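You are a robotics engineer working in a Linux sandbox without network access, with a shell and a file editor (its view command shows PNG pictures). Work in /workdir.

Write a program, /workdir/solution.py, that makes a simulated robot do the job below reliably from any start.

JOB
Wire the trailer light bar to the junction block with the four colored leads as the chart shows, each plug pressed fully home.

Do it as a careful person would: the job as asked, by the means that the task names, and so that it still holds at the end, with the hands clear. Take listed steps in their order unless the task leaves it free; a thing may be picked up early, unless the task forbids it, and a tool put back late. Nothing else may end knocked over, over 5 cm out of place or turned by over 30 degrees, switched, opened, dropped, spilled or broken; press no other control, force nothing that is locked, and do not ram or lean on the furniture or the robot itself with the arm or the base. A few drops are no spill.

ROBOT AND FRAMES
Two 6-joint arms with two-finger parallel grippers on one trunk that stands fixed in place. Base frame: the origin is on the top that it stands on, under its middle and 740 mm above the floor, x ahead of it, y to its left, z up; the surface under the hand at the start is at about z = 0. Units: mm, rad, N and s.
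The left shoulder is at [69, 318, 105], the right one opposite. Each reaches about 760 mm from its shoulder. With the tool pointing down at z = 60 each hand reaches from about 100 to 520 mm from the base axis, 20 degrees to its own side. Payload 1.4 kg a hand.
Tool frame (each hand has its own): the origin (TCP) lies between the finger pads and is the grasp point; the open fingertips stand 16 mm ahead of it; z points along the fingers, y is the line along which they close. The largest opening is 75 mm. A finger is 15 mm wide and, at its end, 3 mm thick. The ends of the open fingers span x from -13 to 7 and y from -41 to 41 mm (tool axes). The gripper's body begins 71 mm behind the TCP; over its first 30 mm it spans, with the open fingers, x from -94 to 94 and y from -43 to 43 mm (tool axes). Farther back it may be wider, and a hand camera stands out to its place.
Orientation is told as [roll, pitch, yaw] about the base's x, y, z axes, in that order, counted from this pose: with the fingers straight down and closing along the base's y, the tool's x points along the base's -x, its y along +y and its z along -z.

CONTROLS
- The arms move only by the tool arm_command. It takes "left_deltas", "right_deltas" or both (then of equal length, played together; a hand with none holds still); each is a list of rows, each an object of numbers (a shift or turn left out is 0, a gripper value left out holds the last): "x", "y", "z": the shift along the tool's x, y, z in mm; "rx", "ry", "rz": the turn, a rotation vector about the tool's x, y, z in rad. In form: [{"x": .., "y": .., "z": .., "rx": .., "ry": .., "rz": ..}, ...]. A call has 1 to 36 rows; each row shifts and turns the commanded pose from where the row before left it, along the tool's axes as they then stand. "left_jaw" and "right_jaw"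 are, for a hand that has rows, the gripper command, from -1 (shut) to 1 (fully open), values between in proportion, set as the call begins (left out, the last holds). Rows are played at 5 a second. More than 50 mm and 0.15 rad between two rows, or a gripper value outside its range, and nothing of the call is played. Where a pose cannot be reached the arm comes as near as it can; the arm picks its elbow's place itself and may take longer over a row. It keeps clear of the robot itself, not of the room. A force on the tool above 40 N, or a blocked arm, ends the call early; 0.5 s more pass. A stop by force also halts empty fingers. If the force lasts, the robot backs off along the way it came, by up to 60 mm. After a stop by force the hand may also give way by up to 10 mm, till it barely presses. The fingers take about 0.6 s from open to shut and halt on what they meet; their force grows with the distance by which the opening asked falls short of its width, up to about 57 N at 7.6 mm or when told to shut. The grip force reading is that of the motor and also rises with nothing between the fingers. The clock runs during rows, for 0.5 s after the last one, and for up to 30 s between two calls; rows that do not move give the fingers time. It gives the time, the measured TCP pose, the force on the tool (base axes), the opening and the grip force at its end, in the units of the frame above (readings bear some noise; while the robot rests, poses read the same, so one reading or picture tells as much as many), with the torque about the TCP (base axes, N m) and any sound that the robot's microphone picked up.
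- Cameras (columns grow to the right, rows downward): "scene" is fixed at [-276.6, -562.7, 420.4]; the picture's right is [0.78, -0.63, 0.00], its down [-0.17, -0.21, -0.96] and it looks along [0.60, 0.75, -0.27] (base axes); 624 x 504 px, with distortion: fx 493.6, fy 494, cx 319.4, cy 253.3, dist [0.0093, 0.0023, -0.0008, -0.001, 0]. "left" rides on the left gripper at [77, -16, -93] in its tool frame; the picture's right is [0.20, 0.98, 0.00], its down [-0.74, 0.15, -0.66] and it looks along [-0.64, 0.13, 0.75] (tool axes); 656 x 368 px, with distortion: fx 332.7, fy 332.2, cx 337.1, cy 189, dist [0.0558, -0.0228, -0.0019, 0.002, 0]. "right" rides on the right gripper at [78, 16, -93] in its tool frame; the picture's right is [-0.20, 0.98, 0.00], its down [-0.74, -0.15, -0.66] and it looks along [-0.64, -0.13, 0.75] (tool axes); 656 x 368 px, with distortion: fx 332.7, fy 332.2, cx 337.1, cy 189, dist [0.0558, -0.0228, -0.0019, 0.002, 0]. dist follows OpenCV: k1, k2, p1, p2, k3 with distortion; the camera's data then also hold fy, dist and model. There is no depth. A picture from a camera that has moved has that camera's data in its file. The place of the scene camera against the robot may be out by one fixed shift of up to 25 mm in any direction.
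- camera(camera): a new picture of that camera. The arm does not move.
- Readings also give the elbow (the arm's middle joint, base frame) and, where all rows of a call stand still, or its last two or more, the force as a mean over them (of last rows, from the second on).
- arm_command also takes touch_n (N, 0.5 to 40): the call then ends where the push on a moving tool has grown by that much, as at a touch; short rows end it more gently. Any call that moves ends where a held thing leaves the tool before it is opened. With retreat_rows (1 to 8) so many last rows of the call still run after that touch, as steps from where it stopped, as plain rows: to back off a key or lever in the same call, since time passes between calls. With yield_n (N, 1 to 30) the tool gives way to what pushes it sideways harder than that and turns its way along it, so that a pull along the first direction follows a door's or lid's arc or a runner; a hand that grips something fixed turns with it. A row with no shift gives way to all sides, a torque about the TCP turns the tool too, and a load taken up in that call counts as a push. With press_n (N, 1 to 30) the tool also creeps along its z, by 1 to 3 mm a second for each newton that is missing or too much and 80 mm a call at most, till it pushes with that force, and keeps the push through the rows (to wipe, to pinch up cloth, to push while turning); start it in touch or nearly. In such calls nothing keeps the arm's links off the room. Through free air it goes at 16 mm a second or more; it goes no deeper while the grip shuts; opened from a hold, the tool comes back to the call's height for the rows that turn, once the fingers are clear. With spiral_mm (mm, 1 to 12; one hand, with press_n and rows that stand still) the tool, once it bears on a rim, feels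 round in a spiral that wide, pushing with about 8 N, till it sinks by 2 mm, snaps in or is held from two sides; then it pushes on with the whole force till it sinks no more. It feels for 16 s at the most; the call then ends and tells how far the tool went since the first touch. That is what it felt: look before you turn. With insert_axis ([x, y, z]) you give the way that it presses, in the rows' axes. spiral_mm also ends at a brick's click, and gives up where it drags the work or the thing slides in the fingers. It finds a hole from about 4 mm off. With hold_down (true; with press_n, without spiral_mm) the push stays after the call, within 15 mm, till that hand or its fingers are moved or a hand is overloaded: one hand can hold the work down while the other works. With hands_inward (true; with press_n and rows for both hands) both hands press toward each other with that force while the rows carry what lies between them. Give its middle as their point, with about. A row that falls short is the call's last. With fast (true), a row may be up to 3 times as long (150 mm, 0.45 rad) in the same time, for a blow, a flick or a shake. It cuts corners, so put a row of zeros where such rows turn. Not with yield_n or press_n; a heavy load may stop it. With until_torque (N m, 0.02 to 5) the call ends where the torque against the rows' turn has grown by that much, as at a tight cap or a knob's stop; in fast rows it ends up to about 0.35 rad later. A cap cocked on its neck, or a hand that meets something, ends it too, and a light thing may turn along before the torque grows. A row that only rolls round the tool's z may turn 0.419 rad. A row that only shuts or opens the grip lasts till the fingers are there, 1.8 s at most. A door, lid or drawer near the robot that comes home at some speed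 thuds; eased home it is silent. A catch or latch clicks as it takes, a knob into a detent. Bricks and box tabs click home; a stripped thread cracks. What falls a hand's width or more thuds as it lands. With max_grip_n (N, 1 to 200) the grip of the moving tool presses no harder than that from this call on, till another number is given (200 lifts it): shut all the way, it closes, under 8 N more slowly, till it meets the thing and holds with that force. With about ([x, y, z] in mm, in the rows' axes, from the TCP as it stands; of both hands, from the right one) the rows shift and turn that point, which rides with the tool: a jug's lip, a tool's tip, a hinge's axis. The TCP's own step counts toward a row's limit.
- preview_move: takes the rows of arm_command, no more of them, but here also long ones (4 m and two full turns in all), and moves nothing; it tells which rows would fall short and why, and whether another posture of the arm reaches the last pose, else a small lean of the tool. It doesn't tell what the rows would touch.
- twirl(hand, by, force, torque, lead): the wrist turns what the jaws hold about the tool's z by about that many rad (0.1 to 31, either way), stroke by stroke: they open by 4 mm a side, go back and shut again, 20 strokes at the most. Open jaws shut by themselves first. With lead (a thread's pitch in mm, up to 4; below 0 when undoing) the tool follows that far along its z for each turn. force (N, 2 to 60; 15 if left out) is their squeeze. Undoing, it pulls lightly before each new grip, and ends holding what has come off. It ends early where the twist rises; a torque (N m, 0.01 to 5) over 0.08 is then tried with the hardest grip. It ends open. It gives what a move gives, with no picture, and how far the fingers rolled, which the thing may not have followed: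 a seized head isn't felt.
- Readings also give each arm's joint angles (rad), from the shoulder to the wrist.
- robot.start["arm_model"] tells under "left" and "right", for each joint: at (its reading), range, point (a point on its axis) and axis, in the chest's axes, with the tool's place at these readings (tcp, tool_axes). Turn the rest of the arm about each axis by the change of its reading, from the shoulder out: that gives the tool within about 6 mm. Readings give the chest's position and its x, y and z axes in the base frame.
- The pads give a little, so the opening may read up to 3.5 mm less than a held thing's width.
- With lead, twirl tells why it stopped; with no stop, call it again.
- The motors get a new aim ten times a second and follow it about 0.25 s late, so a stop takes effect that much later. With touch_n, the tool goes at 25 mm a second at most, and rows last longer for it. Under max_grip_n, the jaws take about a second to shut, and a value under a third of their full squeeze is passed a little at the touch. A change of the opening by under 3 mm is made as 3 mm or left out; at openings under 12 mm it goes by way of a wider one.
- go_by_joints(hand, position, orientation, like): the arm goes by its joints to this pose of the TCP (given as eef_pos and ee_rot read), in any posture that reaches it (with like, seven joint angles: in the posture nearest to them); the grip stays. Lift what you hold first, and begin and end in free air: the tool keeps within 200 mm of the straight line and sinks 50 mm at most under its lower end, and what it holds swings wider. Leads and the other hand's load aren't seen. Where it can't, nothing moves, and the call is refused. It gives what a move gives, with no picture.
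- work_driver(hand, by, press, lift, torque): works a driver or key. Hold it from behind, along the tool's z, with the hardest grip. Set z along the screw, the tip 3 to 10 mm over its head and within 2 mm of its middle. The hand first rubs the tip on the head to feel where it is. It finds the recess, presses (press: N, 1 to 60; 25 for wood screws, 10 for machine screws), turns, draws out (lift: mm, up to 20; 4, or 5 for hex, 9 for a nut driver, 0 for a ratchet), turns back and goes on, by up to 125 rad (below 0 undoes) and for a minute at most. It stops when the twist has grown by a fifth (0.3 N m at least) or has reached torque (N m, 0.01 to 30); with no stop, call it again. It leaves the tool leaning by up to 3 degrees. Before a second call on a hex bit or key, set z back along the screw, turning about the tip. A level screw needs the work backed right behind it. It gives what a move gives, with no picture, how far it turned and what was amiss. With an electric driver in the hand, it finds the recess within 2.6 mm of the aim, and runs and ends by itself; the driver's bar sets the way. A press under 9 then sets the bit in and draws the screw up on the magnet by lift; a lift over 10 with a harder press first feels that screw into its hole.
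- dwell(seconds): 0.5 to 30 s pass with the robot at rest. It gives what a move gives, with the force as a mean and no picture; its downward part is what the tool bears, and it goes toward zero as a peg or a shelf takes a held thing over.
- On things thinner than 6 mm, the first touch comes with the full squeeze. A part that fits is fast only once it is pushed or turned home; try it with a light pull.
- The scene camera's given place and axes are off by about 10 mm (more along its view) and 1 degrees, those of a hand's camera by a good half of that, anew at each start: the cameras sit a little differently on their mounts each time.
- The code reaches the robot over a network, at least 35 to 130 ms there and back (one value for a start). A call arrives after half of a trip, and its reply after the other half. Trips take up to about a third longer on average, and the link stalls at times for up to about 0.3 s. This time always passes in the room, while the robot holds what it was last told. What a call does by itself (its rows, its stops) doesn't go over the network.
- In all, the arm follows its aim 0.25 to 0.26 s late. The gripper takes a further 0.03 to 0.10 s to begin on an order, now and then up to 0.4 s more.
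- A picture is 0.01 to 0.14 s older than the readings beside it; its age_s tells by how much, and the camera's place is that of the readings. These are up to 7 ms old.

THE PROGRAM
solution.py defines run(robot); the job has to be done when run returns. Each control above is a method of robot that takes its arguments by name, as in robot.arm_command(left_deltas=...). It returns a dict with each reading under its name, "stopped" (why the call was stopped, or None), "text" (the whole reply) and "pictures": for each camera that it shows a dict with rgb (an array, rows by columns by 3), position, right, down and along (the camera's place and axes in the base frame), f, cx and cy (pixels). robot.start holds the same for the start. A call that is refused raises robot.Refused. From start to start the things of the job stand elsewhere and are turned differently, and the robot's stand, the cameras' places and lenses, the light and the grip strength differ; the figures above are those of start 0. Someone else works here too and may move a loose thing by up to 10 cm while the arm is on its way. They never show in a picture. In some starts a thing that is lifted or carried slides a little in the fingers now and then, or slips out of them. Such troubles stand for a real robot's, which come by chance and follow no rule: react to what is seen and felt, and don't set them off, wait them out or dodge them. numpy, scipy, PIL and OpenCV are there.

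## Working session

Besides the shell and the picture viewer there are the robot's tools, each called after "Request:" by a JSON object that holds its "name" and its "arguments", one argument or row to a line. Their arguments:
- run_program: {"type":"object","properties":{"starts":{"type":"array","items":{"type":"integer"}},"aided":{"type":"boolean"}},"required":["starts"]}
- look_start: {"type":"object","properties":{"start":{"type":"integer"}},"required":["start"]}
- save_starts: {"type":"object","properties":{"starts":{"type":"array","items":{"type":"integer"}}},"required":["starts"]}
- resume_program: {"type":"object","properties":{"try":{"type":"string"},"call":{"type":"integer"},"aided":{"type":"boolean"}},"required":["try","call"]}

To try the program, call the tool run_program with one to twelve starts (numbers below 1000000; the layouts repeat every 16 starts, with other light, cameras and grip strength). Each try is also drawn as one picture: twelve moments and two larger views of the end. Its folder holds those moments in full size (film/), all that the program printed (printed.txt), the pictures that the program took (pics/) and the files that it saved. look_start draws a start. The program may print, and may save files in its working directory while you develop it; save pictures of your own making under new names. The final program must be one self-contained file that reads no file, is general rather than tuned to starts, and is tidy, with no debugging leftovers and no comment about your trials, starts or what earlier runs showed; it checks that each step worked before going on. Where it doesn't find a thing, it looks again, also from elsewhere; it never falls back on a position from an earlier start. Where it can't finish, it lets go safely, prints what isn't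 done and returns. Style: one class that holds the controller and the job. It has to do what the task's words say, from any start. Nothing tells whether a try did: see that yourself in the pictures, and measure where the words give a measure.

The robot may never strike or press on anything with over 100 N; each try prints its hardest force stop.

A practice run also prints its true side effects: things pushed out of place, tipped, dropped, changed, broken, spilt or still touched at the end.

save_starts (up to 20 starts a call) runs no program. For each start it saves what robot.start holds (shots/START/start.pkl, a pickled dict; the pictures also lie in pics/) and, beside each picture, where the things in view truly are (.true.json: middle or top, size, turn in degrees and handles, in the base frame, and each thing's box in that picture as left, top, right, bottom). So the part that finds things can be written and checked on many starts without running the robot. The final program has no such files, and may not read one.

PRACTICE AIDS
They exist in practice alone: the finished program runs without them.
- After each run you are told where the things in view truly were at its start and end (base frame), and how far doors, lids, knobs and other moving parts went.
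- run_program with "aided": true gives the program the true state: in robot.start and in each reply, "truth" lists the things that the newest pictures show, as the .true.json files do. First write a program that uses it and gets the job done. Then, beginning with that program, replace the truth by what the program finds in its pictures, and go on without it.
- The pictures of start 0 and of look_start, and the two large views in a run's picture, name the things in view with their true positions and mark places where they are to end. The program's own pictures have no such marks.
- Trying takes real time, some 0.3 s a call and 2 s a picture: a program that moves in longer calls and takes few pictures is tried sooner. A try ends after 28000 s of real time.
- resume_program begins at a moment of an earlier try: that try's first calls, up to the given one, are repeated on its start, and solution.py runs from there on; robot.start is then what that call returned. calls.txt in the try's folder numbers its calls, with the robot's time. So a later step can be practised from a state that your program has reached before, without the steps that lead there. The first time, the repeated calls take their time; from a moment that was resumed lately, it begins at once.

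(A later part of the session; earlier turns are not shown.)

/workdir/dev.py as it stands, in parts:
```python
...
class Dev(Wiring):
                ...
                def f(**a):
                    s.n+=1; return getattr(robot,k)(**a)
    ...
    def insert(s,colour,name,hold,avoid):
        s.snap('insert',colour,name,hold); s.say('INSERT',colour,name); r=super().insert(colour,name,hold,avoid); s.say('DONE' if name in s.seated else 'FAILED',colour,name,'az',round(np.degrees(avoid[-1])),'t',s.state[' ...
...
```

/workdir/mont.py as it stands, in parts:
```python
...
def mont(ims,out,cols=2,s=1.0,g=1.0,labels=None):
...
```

View /workdir/tmp/m.png

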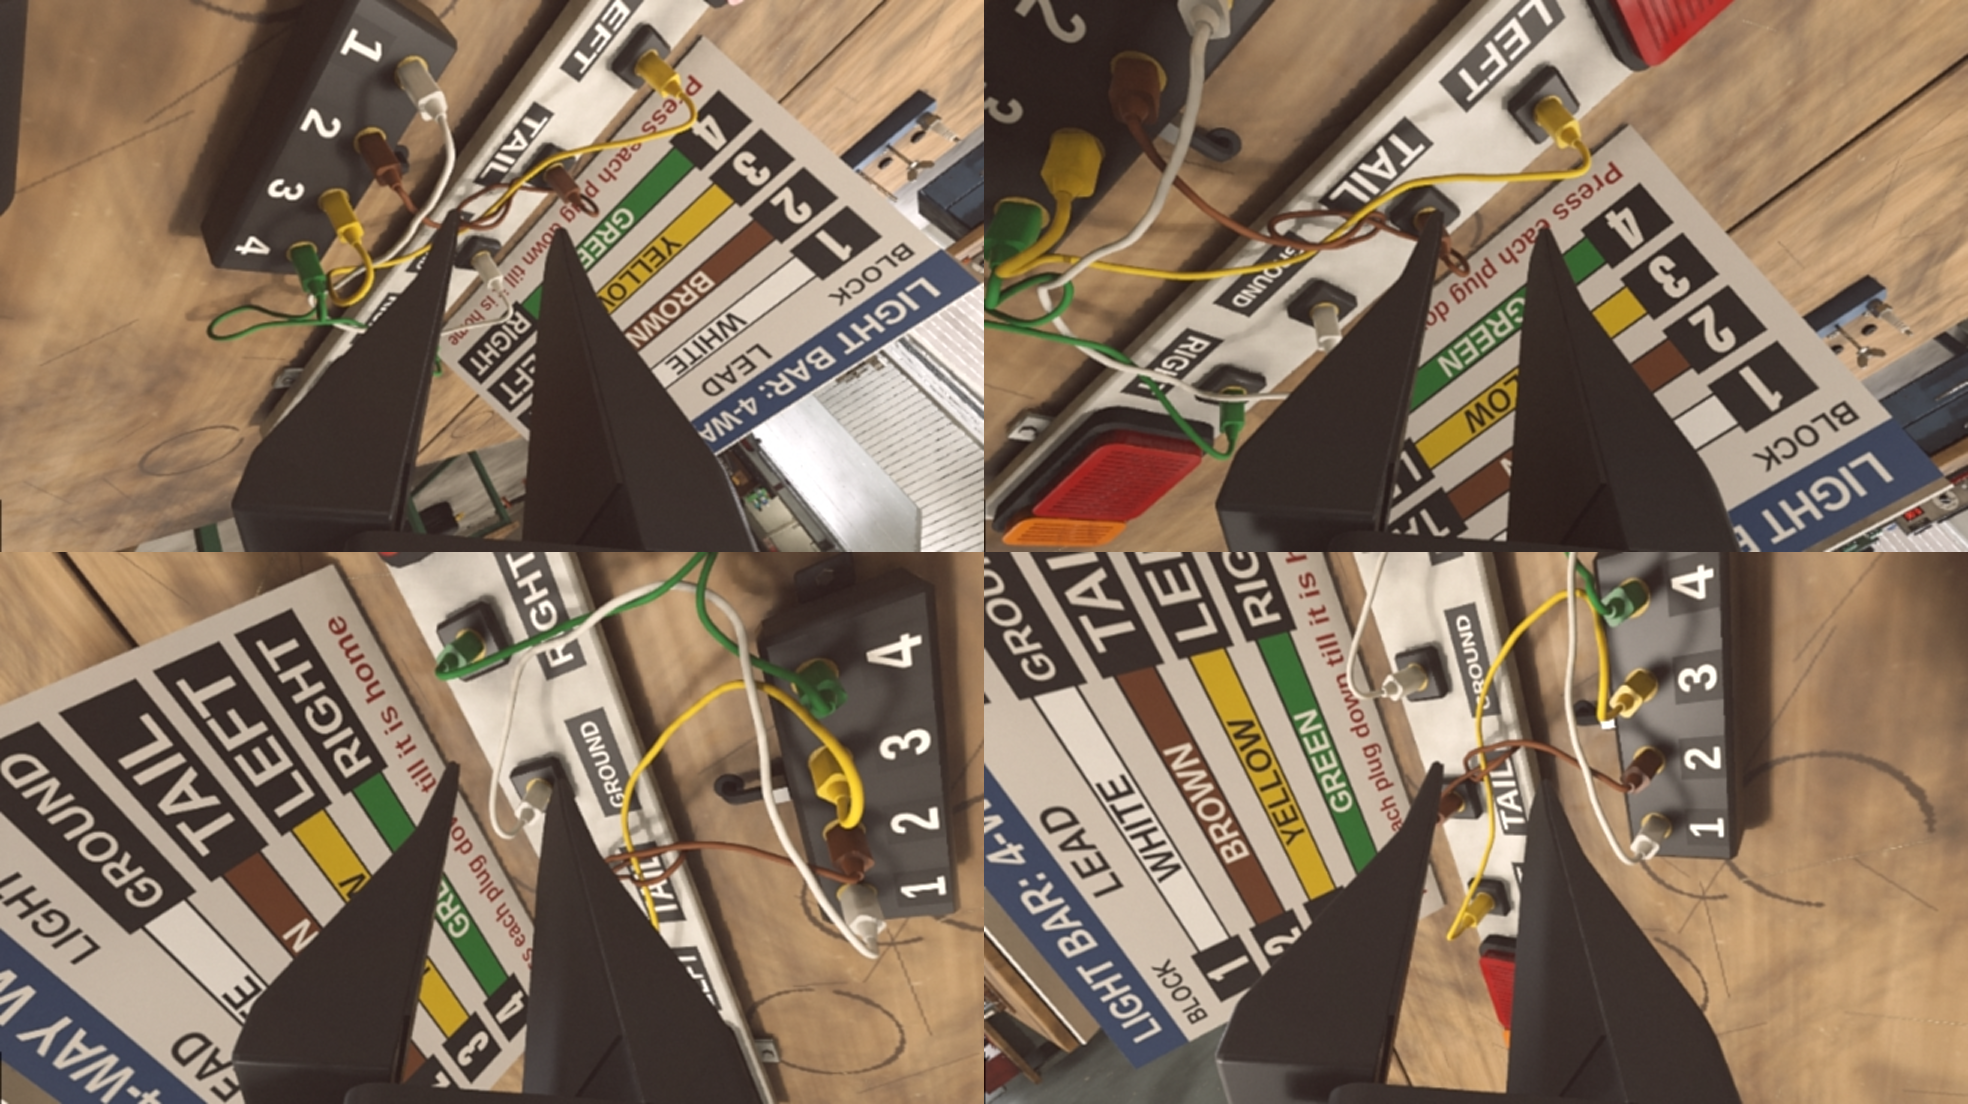

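Request:
{"name": "run_program", "arguments": {
  "starts": [208012,2253,24014,256015,2721,28801,30402,3204,336009,35211,368013,3854],
  "aided": false
}}

```text
start 208012: the program ran to its end; ended at 748 s after 441 calls; force stops 1, the hardest at 40 N; side effects: none; picture: runs/056_start208012/film.png
truly, at the start (base frame, mm): white lamp lead middle [188.0, 25.0, 3.0]; white bullet plug middle [125.0, 141.0, 7.0], turned -179.0 degrees; white bullet plug middle [165.0, 155.0, 7.0], turned 50.0 degrees; brown lamp lead middle [207.0, 509.0, 3.0]; brown bullet plug middle [136.0, 397.0, 7.0], turned 127.0 degrees; brown bullet plug middle [174.0, 380.0, 7.0], turned 19.0 degrees; yellow lamp lead middle [293.0, 541.0, 3.0]; yellow bullet plug middle [275.0, 410.0, 7.0], turned 128.0 degrees; yellow bullet plug middle [317.0, 411.0, 7.0], turned 155.0 degrees; green lamp lead middle [304.0, -65.0, 3.0]; green bullet plug middle [285.0, 64.0, 7.0], turned 115.0 degrees; green bullet plug middle [327.0, 68.0, 7.0], turned 73.0 degrees
truly, at the end (base frame, mm): white lamp lead middle [331.0, 209.0, 91.0]; white bullet plug middle [416.0, 220.0, 54.0], turned -50.0 degrees; white bullet plug middle [258.0, 339.0, 54.0], turned -120.0 degrees; brown lamp lead middle [371.0, 347.0, 75.0]; brown bullet plug middle [258.0, 293.0, 54.0], turned -134.0 degrees; brown bullet plug middle [416.0, 320.0, 54.0], turned -40.0 degrees; yellow lamp lead middle [307.0, 384.0, 61.0]; yellow bullet plug middle [258.0, 247.0, 54.0], turned -150.0 degrees; yellow bullet plug middle [416.0, 420.0, 54.0], turned -109.0 degrees; green lamp lead middle [314.0, 148.0, 88.0]; green bullet plug middle [416.0, 120.0, 54.0], turned -66.0 degrees; green bullet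 plug middle [258.0, 201.0, 54.0], turned -64.0 degrees
the plug slipped out on the way
the hand did not get down to the white plug

start 2253: the program ran to its end; ended at 603 s after 373 calls; force stops 0; side effects: none; picture: runs/056_start2253/film.png
truly, at the start (base frame, mm): white lamp lead middle [150.0, -72.0, 3.0]; white bullet plug middle [182.0, 56.0, 7.0], turned 139.0 degrees; white bullet plug middle [221.0, 40.0, 7.0], turned 8.0 degrees; brown lamp lead middle [161.0, 597.0, 3.0]; brown bullet plug middle [210.0, 474.0, 7.0], turned 55.0 degrees; yellow lamp lead middle [308.0, 584.0, 3.0]; yellow bullet plug middle [290.0, 458.0, 7.0], turned 85.0 degrees; yellow bullet plug middle [332.0, 451.0, 7.0], turned 130.0 degrees; green lamp lead middle [321.0, -13.0, 3.0]; green bullet plug middle [297.0, 106.0, 7.0], turned 160.0 degrees; green bullet plug middle [336.0, 122.0, 7.0], turned 59.0 degrees
truly, at the end (base frame, mm): white lamp lead middle [330.0, 226.0, 127.0]; white bullet plug middle [416.0, 220.0, 54.0], turned -55.0 degrees; white bullet plug middle [258.0, 339.0, 54.0], turned -35.0 degrees; brown lamp lead middle [349.0, 368.0, 64.0]; brown bullet plug middle [416.0, 320.0, 54.0], turned -125.0 degrees; brown bullet plug middle [258.0, 293.0, 54.0], turned -134.0 degrees; yellow lamp lead middle [304.0, 384.0, 61.0]; yellow bullet plug middle [258.0, 247.0, 54.0], turned -145.0 degrees; yellow bullet plug middle [416.0, 420.0, 54.0], turned -108.0 degrees; green lamp lead middle [330.0, 155.0, 147.0]; green bullet plug middle [416.0, 120.0, 54.0], turned -71.0 degrees; green bullet plug middle [258.0, 201.0, 54.0], turned -155.0 degrees
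the green plug was missed

start 24014: the program ran to its end; ended at 665 s after 389 calls; force stops 0; side effects: none; picture: runs/056_start24014/film.png
truly, at the start (base frame, mm): white lamp lead middle [131.0, -27.0, 3.0]; white bullet plug middle [128.0, 105.0, 7.0], turned 154.0 degrees; white bullet plug middle [170.0, 100.0, 7.0], turned 23.0 degrees; brown lamp lead middle [80.0, 524.0, 3.0]; yellow lamp lead middle [255.0, 521.0, 3.0]; yellow bullet plug middle [259.0, 389.0, 7.0], turned 138.0 degrees; yellow bullet plug middle [301.0, 397.0, 7.0], turned 165.0 degrees; green lamp lead middle [298.0, -58.0, 3.0]; green bullet plug middle [230.0, 56.0, 7.0], turned -176.0 degrees; green bullet plug middle [269.0, 71.0, 7.0], turned 53.0 degrees; light bar chart middle [592.0, 188.0, 133.0], turned -91.0 degrees
truly, at the end (base frame, mm): white lamp lead middle [352.0, 157.0, 91.0]; white bullet plug middle [416.0, 170.0, 54.0], turned -55.0 degrees; white bullet plug middle [258.0, 289.0, 54.0], turned -135.0 degrees; brown lamp lead middle [368.0, 299.0, 74.0]; brown bullet plug middle [258.0, 243.0, 54.0], turned -134.0 degrees; brown bullet plug middle [416.0, 270.0, 54.0], turned -30.0 degrees; yellow lamp lead middle [307.0, 335.0, 63.0]; yellow bullet plug middle [258.0, 197.0, 54.0], turned -144.0 degrees; yellow bullet plug middle [416.0, 370.0, 54.0], turned -103.0 degrees; green lamp lead middle [341.0, 57.0, 81.0]; green bullet plug middle [258.0, 151.0, 55.0], turned -65.0 degrees; green bullet plug middle [416.0, 70.0, 54.0], turned -71.0 degrees
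the green plug was missed

start 256015: the program ran to its end; ended at 634 s after 403 calls; force stops 1, the hardest at 40 N; side effects: none; picture: runs/056_start256015/film.png
truly, at the start (base frame, mm): white lamp lead middle [174.0, 0.0, 3.0]; white bullet plug middle [86.0, 99.0, 7.0], turned -165.0 degrees; white bullet plug middle [121.0, 122.0, 7.0], turned 64.0 degrees; brown lamp lead middle [116.0, 546.0, 3.0]; brown bullet plug middle [65.0, 424.0, 7.0], turned 137.0 degrees; yellow lamp lead middle [330.0, 602.0, 3.0]; yellow bullet plug middle [252.0, 495.0, 7.0], turned 100.0 degrees; yellow bullet plug middle [289.0, 476.0, 7.0], turned 127.0 degrees; green lamp lead middle [301.0, -68.0, 3.0]; green bullet plug middle [296.0, 64.0, 7.0], turned 155.0 degrees; green bullet plug middle [337.0, 59.0, 7.0], turned 24.0 degrees
truly, at the end (base frame, mm): white lamp lead middle [313.0, 226.0, 114.0]; white bullet plug middle [416.0, 220.0, 54.0], turned -56.0 degrees; white bullet plug middle [258.0, 339.0, 54.0], turned -125.0 degrees; brown lamp lead middle [369.0, 348.0, 75.0]; brown bullet plug middle [258.0, 293.0, 54.0], turned -130.0 degrees; brown bullet plug middle [416.0, 320.0, 54.0], turned -35.0 degrees; yellow lamp lead middle [311.0, 386.0, 60.0]; yellow bullet plug middle [258.0, 247.0, 54.0], turned -145.0 degrees; yellow bullet plug middle [416.0, 420.0, 54.0], turned -114.0 degrees; green lamp lead middle [329.0, 108.0, 126.0]; green bullet plug middle [416.0, 120.0, 54.0], turned -71.0 degrees; green bullet plug middle [258.0, 201.0, 54.0], turned -151.0 degrees

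start 2721: the program ran to its end; ended at 1993 s after 1075 calls; force stops 1, the hardest at 40 N; side effects: none; picture: runs/056_start2721/film.png
truly, at the start (base frame, mm): white lamp lead middle [191.0, -41.0, 4.0]; white bullet plug middle [145.0, 84.0, 7.0], turned 14.0 degrees; white bullet plug middle [187.0, 91.0, 7.0], turned 18.0 degrees; brown lamp lead middle [132.0, 559.0, 3.0]; brown bullet plug middle [186.0, 438.0, 7.0], turned -176.0 degrees; brown bullet plug middle [221.0, 461.0, 7.0], turned 75.0 degrees; yellow lamp lead middle [287.0, 560.0, 3.0]; yellow bullet plug middle [264.0, 429.0, 7.0], turned 126.0 degrees; yellow bullet plug middle [306.0, 429.0, 7.0], turned 152.0 degrees; green lamp lead middle [258.0, -29.0, 3.0]; green bullet plug middle [270.0, 103.0, 7.0], turned 140.0 degrees; green bullet plug middle [311.0, 92.0, 7.0], turned -7.0 degrees
truly, at the end (base frame, mm): white lamp lead middle [351.0, 205.0, 90.0]; white bullet plug middle [416.0, 220.0, 54.0], turned -56.0 degrees; white bullet plug middle [258.0, 339.0, 54.0], turned -120.0 degrees; brown lamp lead middle [298.0, 381.0, 39.0]; brown bullet plug middle [258.0, 293.0, 54.0], turned -130.0 degrees; brown bullet plug middle [205.0, 429.0, 9.0], turned -87.0 degrees; yellow lamp lead middle [310.0, 383.0, 57.0]; yellow bullet plug middle [258.0, 247.0, 54.0], turned -139.0 degrees; yellow bullet plug middle [416.0, 420.0, 54.0], turned -108.0 degrees; green lamp lead middle [340.0, 104.0, 86.0]; green bullet plug middle [258.0, 201.0, 54.0], turned -60.0 degrees; green bullet plug middle [416.0, 120.0, 54.0], turned -71.0 degrees
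the brown plug is not where it was
the brown plug was missed
the brown plug is not where it was
the brown plug is not where it was
the brown plug is not where it was
the hand did not get down to the brown plug
the brown plug is not where it was
the brown plug is not where it was
the brown plug is not where it was
the brown plug was missed
the brown plug is not where it was
the brown plug is not where it was
the brown plug was missed
the brown plug was missed
the brown plug is not where it was
the brown plug is not where it was
the brown plug is not where it was
the brown plug was missed
the brown plug slipped out
the brown plug was missed
the brown plug was missed
Not done: the brown plug is not in socket TAIL.

start 28801: the program ran to its end; ended at 904 s after 511 calls; force stops 1, the hardest at 40 N; side effects: none; picture: runs/056_start28801/film.png
truly, at the start (base frame, mm): white lamp lead middle [191.0, -41.0, 4.0]; white bullet plug middle [145.0, 84.0, 7.0], turned 14.0 degrees; white bullet plug middle [187.0, 91.0, 7.0], turned 18.0 degrees; brown lamp lead middle [132.0, 559.0, 3.0]; brown bullet plug middle [186.0, 438.0, 7.0], turned -176.0 degrees; brown bullet plug middle [221.0, 461.0, 7.0], turned 75.0 degrees; yellow lamp lead middle [287.0, 560.0, 3.0]; yellow bullet plug middle [264.0, 429.0, 7.0], turned 126.0 degrees; yellow bullet plug middle [306.0, 429.0, 7.0], turned 152.0 degrees; green lamp lead middle [258.0, -29.0, 3.0]
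truly, at the end (base frame, mm): white lamp lead middle [350.0, 205.0, 92.0]; white bullet plug middle [416.0, 220.0, 54.0], turned -56.0 degrees; white bullet plug middle [258.0, 339.0, 54.0], turned -125.0 degrees; brown lamp lead middle [333.0, 362.0, 48.0]; brown bullet plug middle [258.0, 293.0, 54.0], turned -130.0 degrees; brown bullet plug middle [416.0, 320.0, 54.0], turned -125.0 degrees; yellow lamp lead middle [331.0, 384.0, 58.0]; yellow bullet plug middle [258.0, 247.0, 55.0], turned -139.0 degrees; yellow bullet plug middle [416.0, 420.0, 55.0], turned -109.0 degrees; green lamp lead middle [339.0, 104.0, 87.0]; green bullet plug middle [258.0, 201.0, 54.0], turned -65.0 degrees; green bullet plug middle [416.0, 120.0, 54.0], turned -70.0 degrees
the hand did not get down to the brown plug
the brown plug is not where it was
the brown plug was missed

start 30402: the program ran to its end; ended at 733 s after 438 calls; force stops 1, the hardest at 40 N; side effects: none; picture: runs/056_start30402/film.png
truly, at the start (base frame, mm): white lamp lead middle [119.0, -33.0, 3.0]; white bullet plug middle [174.0, 88.0, 7.0], turned 128.0 degrees; white bullet plug middle [209.0, 65.0, 7.0], turned -3.0 degrees; brown lamp lead middle [144.0, 520.0, 3.0]; brown bullet plug middle [172.0, 390.0, 7.0], turned 172.0 degrees; brown bullet plug middle [211.0, 406.0, 7.0], turned 63.0 degrees; yellow lamp lead middle [307.0, 572.0, 3.0]; yellow bullet plug middle [275.0, 446.0, 7.0], turned 90.0 degrees; yellow bullet plug middle [316.0, 438.0, 7.0], turned 94.0 degrees; green lamp lead middle [305.0, -40.0, 3.0]; green bullet plug middle [261.0, 85.0, 7.0], turned 172.0 degrees; green bullet plug middle [302.0, 93.0, 7.0], turned 42.0 degrees
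truly, at the end (base frame, mm): white lamp lead middle [317.0, 225.0, 117.0]; white bullet plug middle [416.0, 220.0, 54.0], turned -51.0 degrees; white bullet plug middle [258.0, 338.0, 55.0], turned -34.0 degrees; brown lamp lead middle [371.0, 345.0, 77.0]; brown bullet plug middle [258.0, 293.0, 54.0], turned -135.0 degrees; brown bullet plug middle [416.0, 320.0, 54.0], turned -35.0 degrees; yellow lamp lead middle [304.0, 386.0, 61.0]; yellow bullet plug middle [258.0, 247.0, 54.0], turned -134.0 degrees; yellow bullet plug middle [416.0, 420.0, 54.0], turned -103.0 degrees; green lamp lead middle [312.0, 163.0, 115.0]; green bullet plug middle [258.0, 201.0, 55.0], turned -65.0 degrees; green bullet plug middle [416.0, 120.0, 54.0], turned -66.0 degrees
the plug slipped out on the way
the hand did not get down to the brown plug
the plug in the fingers is not white

start 3204: the program ran to its end; ended at 765 s after 455 calls; force stops 0; side effects: none; picture: runs/056_start3204/film.png
truly, at the start (base frame, mm): white lamp lead middle [166.0, 38.0, 3.0]; white bullet plug middle [141.0, 168.0, 7.0], turned 164.0 degrees; white bullet plug middle [183.0, 169.0, 7.0], turned 33.0 degrees; brown lamp lead middle [249.0, 545.0, 3.0]; brown bullet plug middle [173.0, 441.0, 7.0], turned 173.0 degrees; brown bullet plug middle [207.0, 416.0, 7.0], turned 135.0 degrees; yellow lamp lead middle [309.0, 556.0, 4.0]; yellow bullet plug middle [292.0, 423.0, 7.0], turned -1.0 degrees; yellow bullet plug middle [335.0, 427.0, 7.0], turned 5.0 degrees; green lamp lead middle [313.0, -14.0, 3.0]; green bullet plug middle [290.0, 113.0, 7.0], turned 121.0 degrees; green bullet plug middle [332.0, 119.0, 7.0], turned 70.0 degrees
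truly, at the end (base frame, mm): white lamp lead middle [328.0, 212.0, 108.0]; white bullet plug middle [416.0, 220.0, 54.0], turned -51.0 degrees; white bullet plug middle [258.0, 339.0, 54.0], turned -125.0 degrees; brown lamp lead middle [359.0, 353.0, 77.0]; brown bullet plug middle [258.0, 293.0, 54.0], turned -134.0 degrees; brown bullet plug middle [416.0, 320.0, 54.0], turned -129.0 degrees; yellow lamp lead middle [366.0, 327.0, 89.0]; yellow bullet plug middle [416.0, 420.0, 54.0], turned -112.0 degrees; yellow bullet plug middle [258.0, 247.0, 54.0], turned -59.0 degrees; green lamp lead middle [311.0, 159.0, 122.0]; green bullet plug middle [258.0, 201.0, 54.0], turned -64.0 degrees; green bullet plug middle [416.0, 120.0, 54.0], turned -65.0 degrees
the brown plug is out of reach
the plug slipped out on the way
the white plug is out of reach

start 336009: the program ran to its end; ended at 747 s after 426 calls; force stops 0; side effects: none; picture: runs/056_start336009/film.png
truly, at the start (base frame, mm): white lamp lead middle [168.0, -25.0, 5.0]; white bullet plug middle [95.0, 92.0, 7.0], turned -163.0 degrees; white bullet plug middle [134.0, 95.0, 7.0], turned -137.0 degrees; brown lamp lead middle [224.0, 547.0, 3.0]; brown bullet plug middle [186.0, 417.0, 7.0], turned 73.0 degrees; brown bullet plug middle [214.0, 420.0, 7.0], turned -138.0 degrees; yellow lamp lead middle [271.0, 528.0, 3.0]; yellow bullet plug middle [290.0, 391.0, 7.0], turned -173.0 degrees; yellow bullet plug middle [327.0, 416.0, 7.0], turned -169.0 degrees; green lamp lead middle [193.0, -48.0, 3.0]; green bullet plug middle [218.0, 86.0, 7.0], turned 130.0 degrees; green bullet plug middle [259.0, 64.0, 7.0], turned -162.0 degrees; light bar chart middle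 [586.0, 347.0, 133.0], turned -92.0 degrees
truly, at the end (base frame, mm): white lamp lead middle [325.0, 175.0, 92.0]; white bullet plug middle [416.0, 170.0, 54.0], turned 129.0 degrees; white bullet plug middle [258.0, 289.0, 54.0], turned -46.0 degrees; brown lamp lead middle [345.0, 326.0, 70.0]; brown bullet plug middle [416.0, 270.0, 54.0], turned -125.0 degrees; brown bullet plug middle [258.0, 243.0, 54.0], turned -140.0 degrees; yellow lamp lead middle [318.0, 327.0, 59.0]; yellow bullet plug middle [258.0, 197.0, 54.0], turned 120.0 degrees; yellow bullet plug middle [416.0, 370.0, 54.0], turned -104.0 degrees; green lamp lead middle [313.0, 97.0, 94.0]; green bullet plug middle [416.0, 70.0, 54.0], turned -66.0 degrees; green bullet plug middle [258.0, 151.0, 54.0], turned -156.0 degrees
the hand did not get down to the white plug

start 35211: the program ran to its end; ended at 554 s after 343 calls; force stops 1, the hardest at 40 N; side effects: none; picture: runs/056_start35211/film.png
truly, at the start (base frame, mm): white lamp lead middle [133.0, -25.0, 3.0]; white bullet plug middle [142.0, 107.0, 7.0], turned 149.0 degrees; white bullet plug middle [183.0, 98.0, 7.0], turned 18.0 degrees; brown lamp lead middle [167.0, 485.0, 3.0]; brown bullet plug middle [158.0, 352.0, 7.0], turned 40.0 degrees; yellow lamp lead middle [245.0, 547.0, 3.0]; yellow bullet plug middle [258.0, 414.0, 7.0], turned 71.0 degrees; yellow bullet plug middle [298.0, 426.0, 7.0], turned -168.0 degrees; green lamp lead middle [311.0, -58.0, 3.0]; green bullet plug middle [295.0, 58.0, 7.0], turned 173.0 degrees; green bullet plug middle [333.0, 75.0, 7.0], turned 31.0 degrees
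truly, at the end (base frame, mm): white lamp lead middle [326.0, 210.0, 98.0]; white bullet plug middle [416.0, 220.0, 54.0], turned -55.0 degrees; white bullet plug middle [258.0, 339.0, 54.0], turned -120.0 degrees; brown lamp lead middle [363.0, 349.0, 70.0]; brown bullet plug middle [258.0, 293.0, 54.0], turned -134.0 degrees; brown bullet plug middle [416.0, 320.0, 54.0], turned -30.0 degrees; yellow lamp lead middle [307.0, 386.0, 63.0]; yellow bullet plug middle [258.0, 247.0, 54.0], turned -139.0 degrees; yellow bullet plug middle [416.0, 420.0, 54.0], turned -109.0 degrees; green lamp lead middle [311.0, 143.0, 95.0]; green bullet plug middle [416.0, 120.0, 54.0], turned -65.0 degrees; green bullet plug middle [258.0, 201.0, 54.0], turned -70.0 degrees

start 368013: the program ran to its end; ended at 841 s after 473 calls; force stops 1, the hardest at 40 N; side effects: none; picture: runs/056_start368013/film.png
truly, at the start (base frame, mm): white lamp lead middle [150.0, -72.0, 3.0]; white bullet plug middle [182.0, 56.0, 7.0], turned 139.0 degrees; white bullet plug middle [221.0, 40.0, 7.0], turned 8.0 degrees; brown lamp lead middle [161.0, 597.0, 3.0]; brown bullet plug middle [210.0, 474.0, 7.0], turned 55.0 degrees; yellow lamp lead middle [308.0, 584.0, 3.0]; yellow bullet plug middle [290.0, 458.0, 7.0], turned 85.0 degrees; yellow bullet plug middle [332.0, 451.0, 7.0], turned 130.0 degrees; green lamp lead middle [321.0, -13.0, 3.0]; green bullet plug middle [297.0, 106.0, 7.0], turned 160.0 degrees; green bullet plug middle [336.0, 122.0, 7.0], turned 59.0 degrees
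truly, at the end (base frame, mm): white lamp lead middle [312.0, 224.0, 118.0]; white bullet plug middle [416.0, 220.0, 54.0], turned -54.0 degrees; white bullet plug middle [258.0, 338.0, 55.0], turned -131.0 degrees; brown lamp lead middle [369.0, 347.0, 76.0]; brown bullet plug middle [258.0, 293.0, 54.0], turned -133.0 degrees; brown bullet plug middle [416.0, 320.0, 54.0], turned -34.0 degrees; yellow lamp lead middle [303.0, 383.0, 59.0]; yellow bullet plug middle [258.0, 247.0, 54.0], turned -144.0 degrees; yellow bullet plug middle [416.0, 420.0, 54.0], turned -103.0 degrees; green lamp lead middle [320.0, 149.0, 101.0]; green bullet plug middle [415.0, 120.0, 55.0], turned -72.0 degrees; green bullet plug middle [258.0, 201.0, 54.0], turned -154.0 degrees
the plug slipped out on the way
the green plug was missed
the hand did not get down to the white plug
the white plug was missed
the hand did not get down to the white plug
the hand did not get down to the white plug
the hand did not get down to the white plug

start 3854: the program ran to its end; ended at 955 s after 575 calls; force stops 2, the hardest at 42 N; side effects: none; picture: runs/056_start3854/film.png
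truly, at the start (base frame, mm): white lamp lead middle [131.0, -27.0, 3.0]; brown lamp lead middle [80.0, 524.0, 3.0]; brown bullet plug middle [140.0, 406.0, 7.0], turned -173.0 degrees; brown bullet plug middle [174.0, 430.0, 7.0], turned 79.0 degrees; yellow lamp lead middle [255.0, 521.0, 3.0]; yellow bullet plug middle [259.0, 389.0, 7.0], turned 138.0 degrees; yellow bullet plug middle [301.0, 397.0, 7.0], turned 165.0 degrees; green lamp lead middle [298.0, -58.0, 3.0]; green bullet plug middle [230.0, 56.0, 7.0], turned -176.0 degrees; green bullet plug middle [269.0, 71.0, 7.0], turned 53.0 degrees; light bar chart middle [592.0, 188.0, 133.0], turned -91.0 degrees
truly, at the end (base frame, mm): white lamp lead middle [336.0, 216.0, 60.0]; white bullet plug middle [258.0, 289.0, 54.0], turned -46.0 degrees; white bullet plug middle [416.0, 170.0, 54.0], turned -57.0 degrees; brown lamp lead middle [369.0, 297.0, 70.0]; brown bullet plug middle [258.0, 243.0, 54.0], turned -174.0 degrees; brown bullet plug middle [416.0, 270.0, 54.0], turned -34.0 degrees; yellow lamp lead middle [304.0, 333.0, 61.0]; yellow bullet plug middle [258.0, 197.0, 54.0], turned -149.0 degrees; yellow bullet plug middle [416.0, 370.0, 54.0], turned -103.0 degrees; green lamp lead middle [320.0, 41.0, 47.0]; green bullet plug middle [258.0, 151.0, 54.0], turned -65.0 degrees; green bullet plug middle [416.0, 70.0, 54.0], turned -66.0 degrees
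the white plug did not snap into socket GROUND
the hand did not get down to the white plug
the hand did not get down to the white plug
the white plug is out of reach
the white plug did not stand up
```

```bash
cd /workdir; cmp solution.py sol.py && cp sol.py tmp/sol_056.py && cp -r parts tmp/parts_056; ls; cat stub.py; cat seg.sh; cat vw.py; ls runs/056_start2721/pics | grep png | wc -l
```

```text
__pycache__
ba0.py
ba1.py
build.sh
chk.py
dev.py
exp.py
last.sh
lay.py
lib.py
mont.py
parts
pics
pv.py
runs
sc.py
sc2.py
seg.sh
shots
sm.py
sm.sh
sol.py
solution.py
start0
stub.py
t1.py
t10.py
t11.py
t12.py
t13.py
t14.py
t15.py
t17.py
t18.py
t19.py
t2.py
t20.py
t21.py
t22.py
t23.py
t24.py
t25.py
t26.py
t27.py
t28.py
t29.py
t3.py
t30.py
t31.py
t32.py
t33.py
t34.py
t35.py
t4.py
t5.py
t6.py
t7.py
t8.py
t9.py
th.py
tl.sh
tmp
vis.py
vw.py
x1.py
x10.py
x11.py
x2.py
x3.py
x4.py
x5.py
x6.py
x7.py
x8.py
x9.py
import sys; sys.path.insert(0,'/workdir')
from dev import *
def run(robot): main(robot)
R=$(ls -d /workdir/runs/*_start$1 | tail -1); [ -d "$1" ] && R=$1; awk "/SNAP $2 /{f=1} /SNAP $3 /{exit} f" $R/log.txt | sed -e 's/lag \[[^]]*\] //' -e 's/  */ /g' | grep -v -E "${5:-zzzz}" | cut -c1-${4:-150}
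import sys,glob,pickle,cv2,numpy as np
from mont import mont
# vw.py START cols scale ids... [crop x0,y0,x1,y1]
a=sys.argv[1:]
run=sorted(glob.glob('runs/*_start'+a[0]))[-1] if a[0].isdigit() else a[0]
d=pickle.load(open(run+'/views.pkl','rb'))
crop=None; ids=[]
for x in a[3:]:
    if ',' in x: crop=list(map(int,x.split(',')))
    elif '-' in x: i,j=map(int,x.split('-')); ids+=range(i,min(j+1,len(d['views'])))
    else: ids.append(int(x))
ims=[cv2.imdecode(d['views'][i]['rgb'],1) for i in ids]
if crop: ims=[im[crop[1]:crop[3],crop[0]:crop[2]] for im in ims]
mont(ims,'tmp/m.png',int(a[1]),float(a[2]),0.8,[f"{i} {d['views'][i]['by']}" for i in ids])
385
```

View /workdir/runs/056_start2721/film.png

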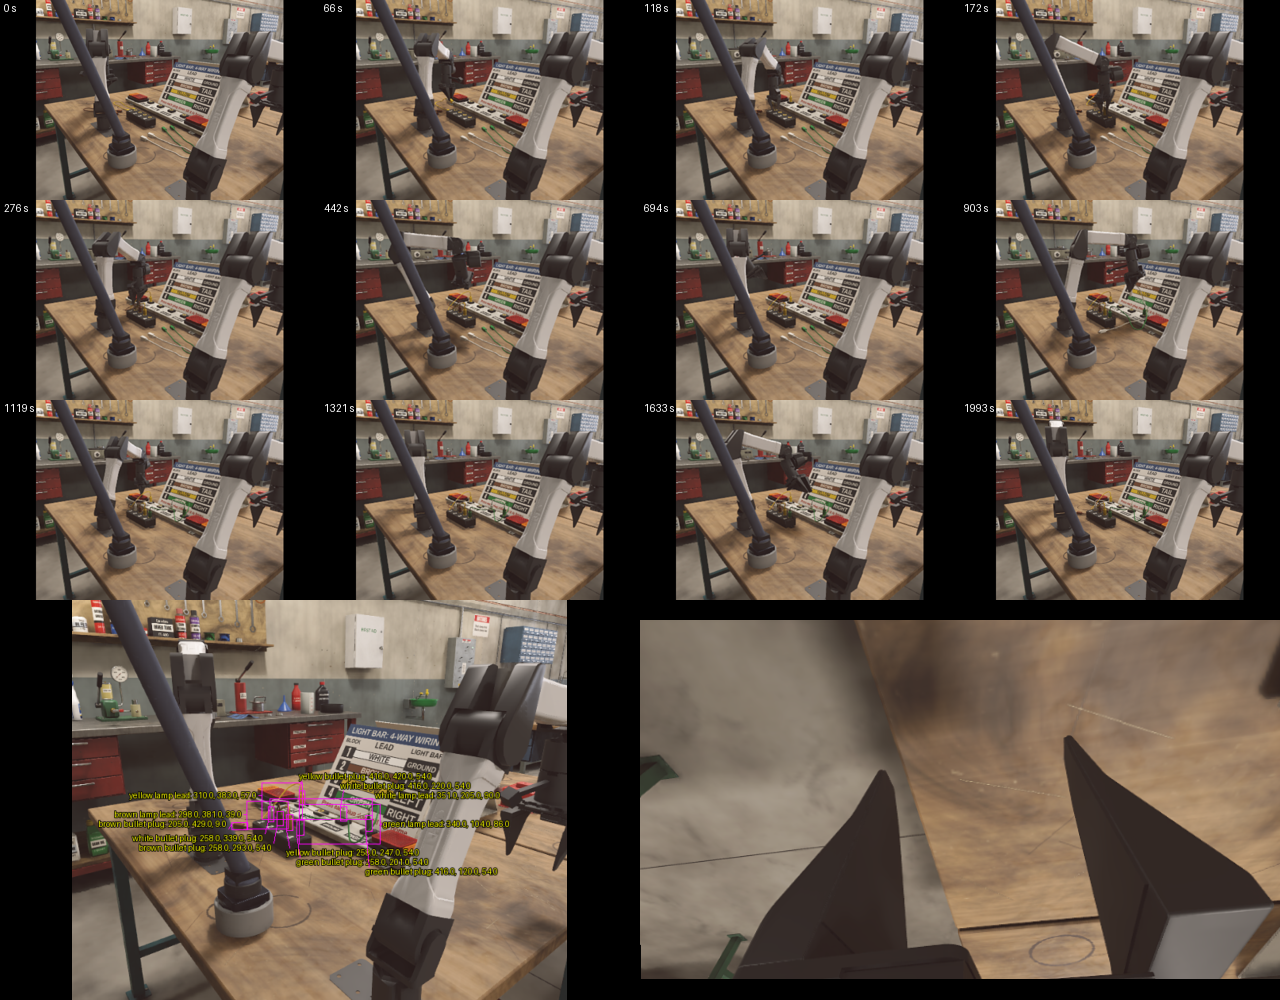

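```bash
cd /workdir; cat mont.py; cat dev.py; cat > tmp/pm.py <<'E'
import sys,glob,cv2,numpy as np
sys.path.insert(0,'/workdir')
from mont import mont
d=sys.argv[1]; cols=int(sys.argv[2]); sc=float(sys.argv[3])
fs=sorted(glob.glob(d+'/pics/*_left.png'),key=lambda f:int(f.split('/')[-1].split('_')[0]))
ids=[]
for x in sys.argv[4:]:
    if '-' in x: i,j=map(int,x.split('-')); ids+=range(i,min(j+1,len(fs)))
    else: ids.append(int(x))
mont([cv2.imread(fs[i]) for i in ids],'tmp/m.png',cols,sc,0.8,[f"{i} c{fs[i].split('/')[-1].split('_')[0]}" for i in ids])
E
python tmp/pm.py runs/056_start2721 5 0.6 22-51
```

```text
import sys,cv2,numpy as np,os
def mont(ims,out,cols=2,s=1.0,g=1.0,labels=None):
    L=[]
    for k,im in enumerate(ims):
        lab=labels[k] if labels else None
        if isinstance(im,str):
            lab=lab or os.path.basename(im)[:-4]; im=cv2.imread(im)
        if g!=1: im=(255*(im/255.)**g).astype(np.uint8)
        if s!=1: im=cv2.resize(im,None,fx=s,fy=s,interpolation=cv2.INTER_CUBIC if s>1 else cv2.INTER_AREA)
        im=im.copy()
        if lab: cv2.putText(im,lab,(3,14),0,0.45,(0,0,0),3); cv2.putText(im,lab,(3,14),0,0.45,(255,255,0),1)
        L.append(im)
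    H=max(i.shape[0] for i in L);W=max(i.shape[1] for i in L)
    L=[cv2.copyMakeBorder(i,0,H-i.shape[0],0,W-i.shape[1],0) for i in L]
    while len(L)%cols: L.append(np.zeros_like(L[0]))
    cv2.imwrite(out,np.vstack([np.hstack(L[i:i+cols]) for i in range(0,len(L),cols)]))
if __name__=='__main__':
    a=sys.argv[1:]
    mont(a[3:],'tmp/m.png',int(a[0]),float(a[1]),float(a[2]))
import sys,pickle,time,traceback; sys.path.insert(0,'/workdir')
from sol import *
np.set_printoptions(precision=3, suppress=True, linewidth=220)
class Dev(Wiring):
    def __init__(s,robot):
        s.f=open('log.txt','w'); s.views=[]; s.calls=0; s.truth=[]; s.t0=time.time()
        s.snaps=[]; s.n=0
        class P:
            start=robot.start; Refused=robot.Refused
            def __getattr__(_,k):
                def f(**a):
                    s.n+=1; return getattr(robot,k)(**a)
                return f
        super().__init__(P())
    def snap(s,name,*args):
        s.snaps.append(dict(n=s.n,name=name,args=args,state=pickle.dumps({k:v for k,v in s.__dict__.items() if k not in('robot','f','views','snaps','state','t0','truth','first_views')})))
        s.say('SNAP',len(s.snaps)-1,'call',s.n,name,[a for a in args if isinstance(a,str)])
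    def stand_up(s,*a): s.snap('stand_up',*a); r=super().stand_up(*a); s.say('  GAP',0,r); return r
    def choose(s,colour):
        s.snap('connect',colour,next(n for c,n in ORDER if c==colour and n not in s.seated)); r=super().choose(colour)
        if r is None: s.say('TROUBLE none found')
        return r
    def plan_pivot(s,hold):
        r=super().plan_pivot(hold); s.say('  PIVOT',s.to_fixture(r[1]).round(),'slant',round(np.degrees(hold[3]+np.arcsin(forward(r[0][0])[1][2,0])))); return r
    def say(s,*a): print(*a,file=s.f,flush=True)
    def play(s,commands,**k):
        r=super().play(commands,**k); L=s.state; s.calls+=1
        extra=[l[:160] for l in L['text'].split('\n') if not l.startswith(('stops so far','left_','right_','chest','t:','left joints allow','right joints allow','truth'))]
        fr=sys._getframe(1); names=[]
        while fr and len(names)<2:
            if fr.f_code.co_name not in('play','follow'): names.append(fr.f_code.co_name)
            fr=fr.f_back
        s.say('   .',len(commands),'<'.join(names),'t',L['t'],'p',s.pose()[0].round(1),'lag',(1000*(s.command-s.reading())).round(0),'F',L['left_ft_force'],'o',L['left_opening'],L['left_gripper_force'],extra or '')
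        return r
    def look(s):
        cam=s.robot.camera; got={}
        class R:
            def camera(_,**k): got.update(cam(**k)); return got
        r0=s.robot; s.robot=R()
        try: v=super().look()
        finally: s.robot=r0
        s.truth=got.get('truth',[]); v['id']=len(s.views)
        s.views.append(dict(rgb=cv2.imencode('.png',v['rgb'].astype(np.uint8)[...,::-1])[1],q=v['q'],opening=v['opening'],truth=s.truth,lag=s.command-s.reading(),offset=s.offset.copy(),mount=s.mount,fixture=s.fixture,lens=s.lens.copy(),t=s.state['t'],by=sys._getframe(1).f_code.co_name,seated=dict(s.seated)))
        s.say('  LOOK',v['id'],s.views[-1]['by']); return v
    def shift(s): f=s.fixture[0]; return f-[259.5,270 if f[1]>245 else 220,0]
    def tr(s,colour): return [(np.array(t['centre'])+s.shift(),t.get('tilt')) for t in s.truth if 'plug' in t['name'] and colour in t['name']]
    def find_plugs(s,view,colour,*a,**k):
        r=super().find_plugs(view,colour,*a,**k)
        if sys._getframe(1).f_code.co_name!='note_plugs': s.say('  find',view['id'],colour,k.get('raised') or '',[(float(round(o,2)),s.to_fixture(c).round().astype(int).tolist(),round(np.degrees(d)%360)) for o,c,d in r],'truth',[(s.to_fixture(c).round().astype(int).tolist(),t) for c,t in s.tr(colour)])
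        return r
    def see_hold(s,view,guess,spread):
        h,o=super().see_hold(view,guess,spread); p,R=s.pose(); T=sorted(s.tr(''),key=lambda t:np.linalg.norm(t[0]-p)); s.views[view['id']].update(guess=guess,hold=h,spread=spread)
        ball,ax=s.held(h)
        s.say('  HOLD',view['id'],h[:3].round(1),round(np.degrees(h[3])),'edge',round(o,2),'c',(ball-BALL*ax[:,2]).round(1),'tilt',round(np.degrees(np.arccos(-(R@ax)[2,2]))),'truth',*(((R.T@(T[0][0]-p)).round(1),T[0][1]) if T else '')); return h,o
    def confirm(s,view,m,d,**k):
        r=super().confirm(view,m,d,**k); s.say('  confirm',view['id'],m.round(),r[0].round(),round(r[2],2)); return r
    def pick(s,colour,g):
        s.say('PICK',colour,s.to_fixture(g.middle).round(),round(np.degrees(g.direction)%360),'cost',round(g.cost,2),'angle',round(90-np.degrees(g.tilt)),'lean',round(np.degrees(g.axes[2,1]))); return super().pick(colour,g)
    def approach(s,colour,g):
        g=super().approach(colour,g); s.say('GRASP q',g.way.quarter+4*(g.way.backs[0]>14),'cost',round(g.cost,1),'tilt',g.tilt,'lean',round(g.axes[2,1],2),'off',(g.place-g.middle).round(1)); return g
    def insert(s,colour,name,hold,avoid):
        s.snap('insert',colour,name,hold); s.say('INSERT',colour,name); r=super().insert(colour,name,hold,avoid); s.say('DONE' if name in s.seated else 'FAILED',colour,name,'az',round(np.degrees(avoid[-1])),'t',s.state['t']); return r
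    def probe(s,place,axes,ball,depth):
        h=super().probe(place,axes,ball,depth); f=unit(axes[:,0]*[1,1,0]); e=s.where(ball)-place; s.say('  PROBE h',round(h,1),'off',round(e@f,1),round(e@np.cross(UP,f),1),'F',s.state['left_ft_force'][2]); return h
    def press(s,axes,ball,hole):
        r=super().press(axes,ball,hole); s.say('  PRESS',r,s.heard,'depth',round(s.where(ball)[2]-2.5-hole[2],1)); return r
    def trace_ring(s,y,c,centre,least=0.7):
        r=super().trace_ring(y,c,centre,least)
        if least<0.7: s.say('  RING',None if r is None else ((r[0]-centre).round(1),len(r[1])))
        return r
    def lay_down(s,colour):
        s.snap('lay_down',colour); super().lay_down(colour); m,d=s.loose[colour][0]; s.say('LAID',colour,s.to_fixture(m).round(),round(np.degrees(d)))
    def inspect(s):
        s.snap('inspect'); n=len(s.views); super().inspect(); T={}
        for v in s.views[n:]:
            for t in v['truth']:
                if 'plug' in t['name']:
                    c=s.to_fixture(np.array(t['centre'])+s.shift()); k=min(SOCKETS,key=lambda k:np.hypot(*(c[:2]-SOCKETS[k])))
                    if np.hypot(*(c[:2]-SOCKETS[k]))<6 and c[2]<62: T[k]=(t['name'][0],t['centre'][2],t.get('tilt'))
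        s.say('RESULT',len(s.seated),len(T),' '.join(f'{k}:{c}{z:.0f}/{t}' for k,(c,z,t) in sorted(T.items())),'t',s.state['t'])
    def find_pale_plugs(s,views):
        for m,d in super().find_pale_plugs(views):
            s.say('  PALE',s.to_fixture(m).round(),round(np.degrees(d))); yield m,d
    def close_on(s,axes):
        n=s.n; super().close_on(axes)
        if s.n>n+1: s.say('SQUARED',s.n-n,s.opening())
    def report(s,t): s.say('TROUBLE',t)
    def save(s):
        st={k:v for k,v in s.robot.start.items() if k!='pictures'}; st['pictures']={'left':s.robot.start['pictures']['left']}
        pickle.dump(dict(start=st,views=s.views,snaps=s.snaps),open('views.pkl','wb')); s.say('real time',round(time.time()-s.t0),'calls',s.calls,'band',s.band*1000)
class Fake:
    def __init__(s,start): s.start=start
def offline(run,cls=Wiring):
    d=pickle.load(open(run+'/views.pkl','rb')); w=cls(Fake(d['start']))
    for v in d['views']: v['rgb']=cv2.imdecode(v['rgb'],1)[...,::-1].astype(np.float32)
    return w,d['views']

def main(robot,cls=Dev):
    w=cls(robot)
    try: w.run()
    except Exception: w.say(traceback.format_exc())
    w.save()

def resume(robot,run,k,then,cls=Dev):
    d=pickle.load(open('/workdir/runs/'+run+'/views.pkl','rb')); sn=d['snaps'][k]
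    now=robot.start
    class R:
        start=d['start']; Refused=robot.Refused
        def __getattr__(_,k): return getattr(robot,k)
    w=cls(R()); w.__dict__.update(pickle.loads(sn['state'])); w.state=now
    w.first_views=[dict(v,rgb=cv2.imdecode(v['rgb'],1)[...,::-1].astype(np.float32)) for v in d['views'][:7]]
    try: then(w,*sn['args'])
    except Exception: w.say(traceback.format_exc())
    w.save()
```

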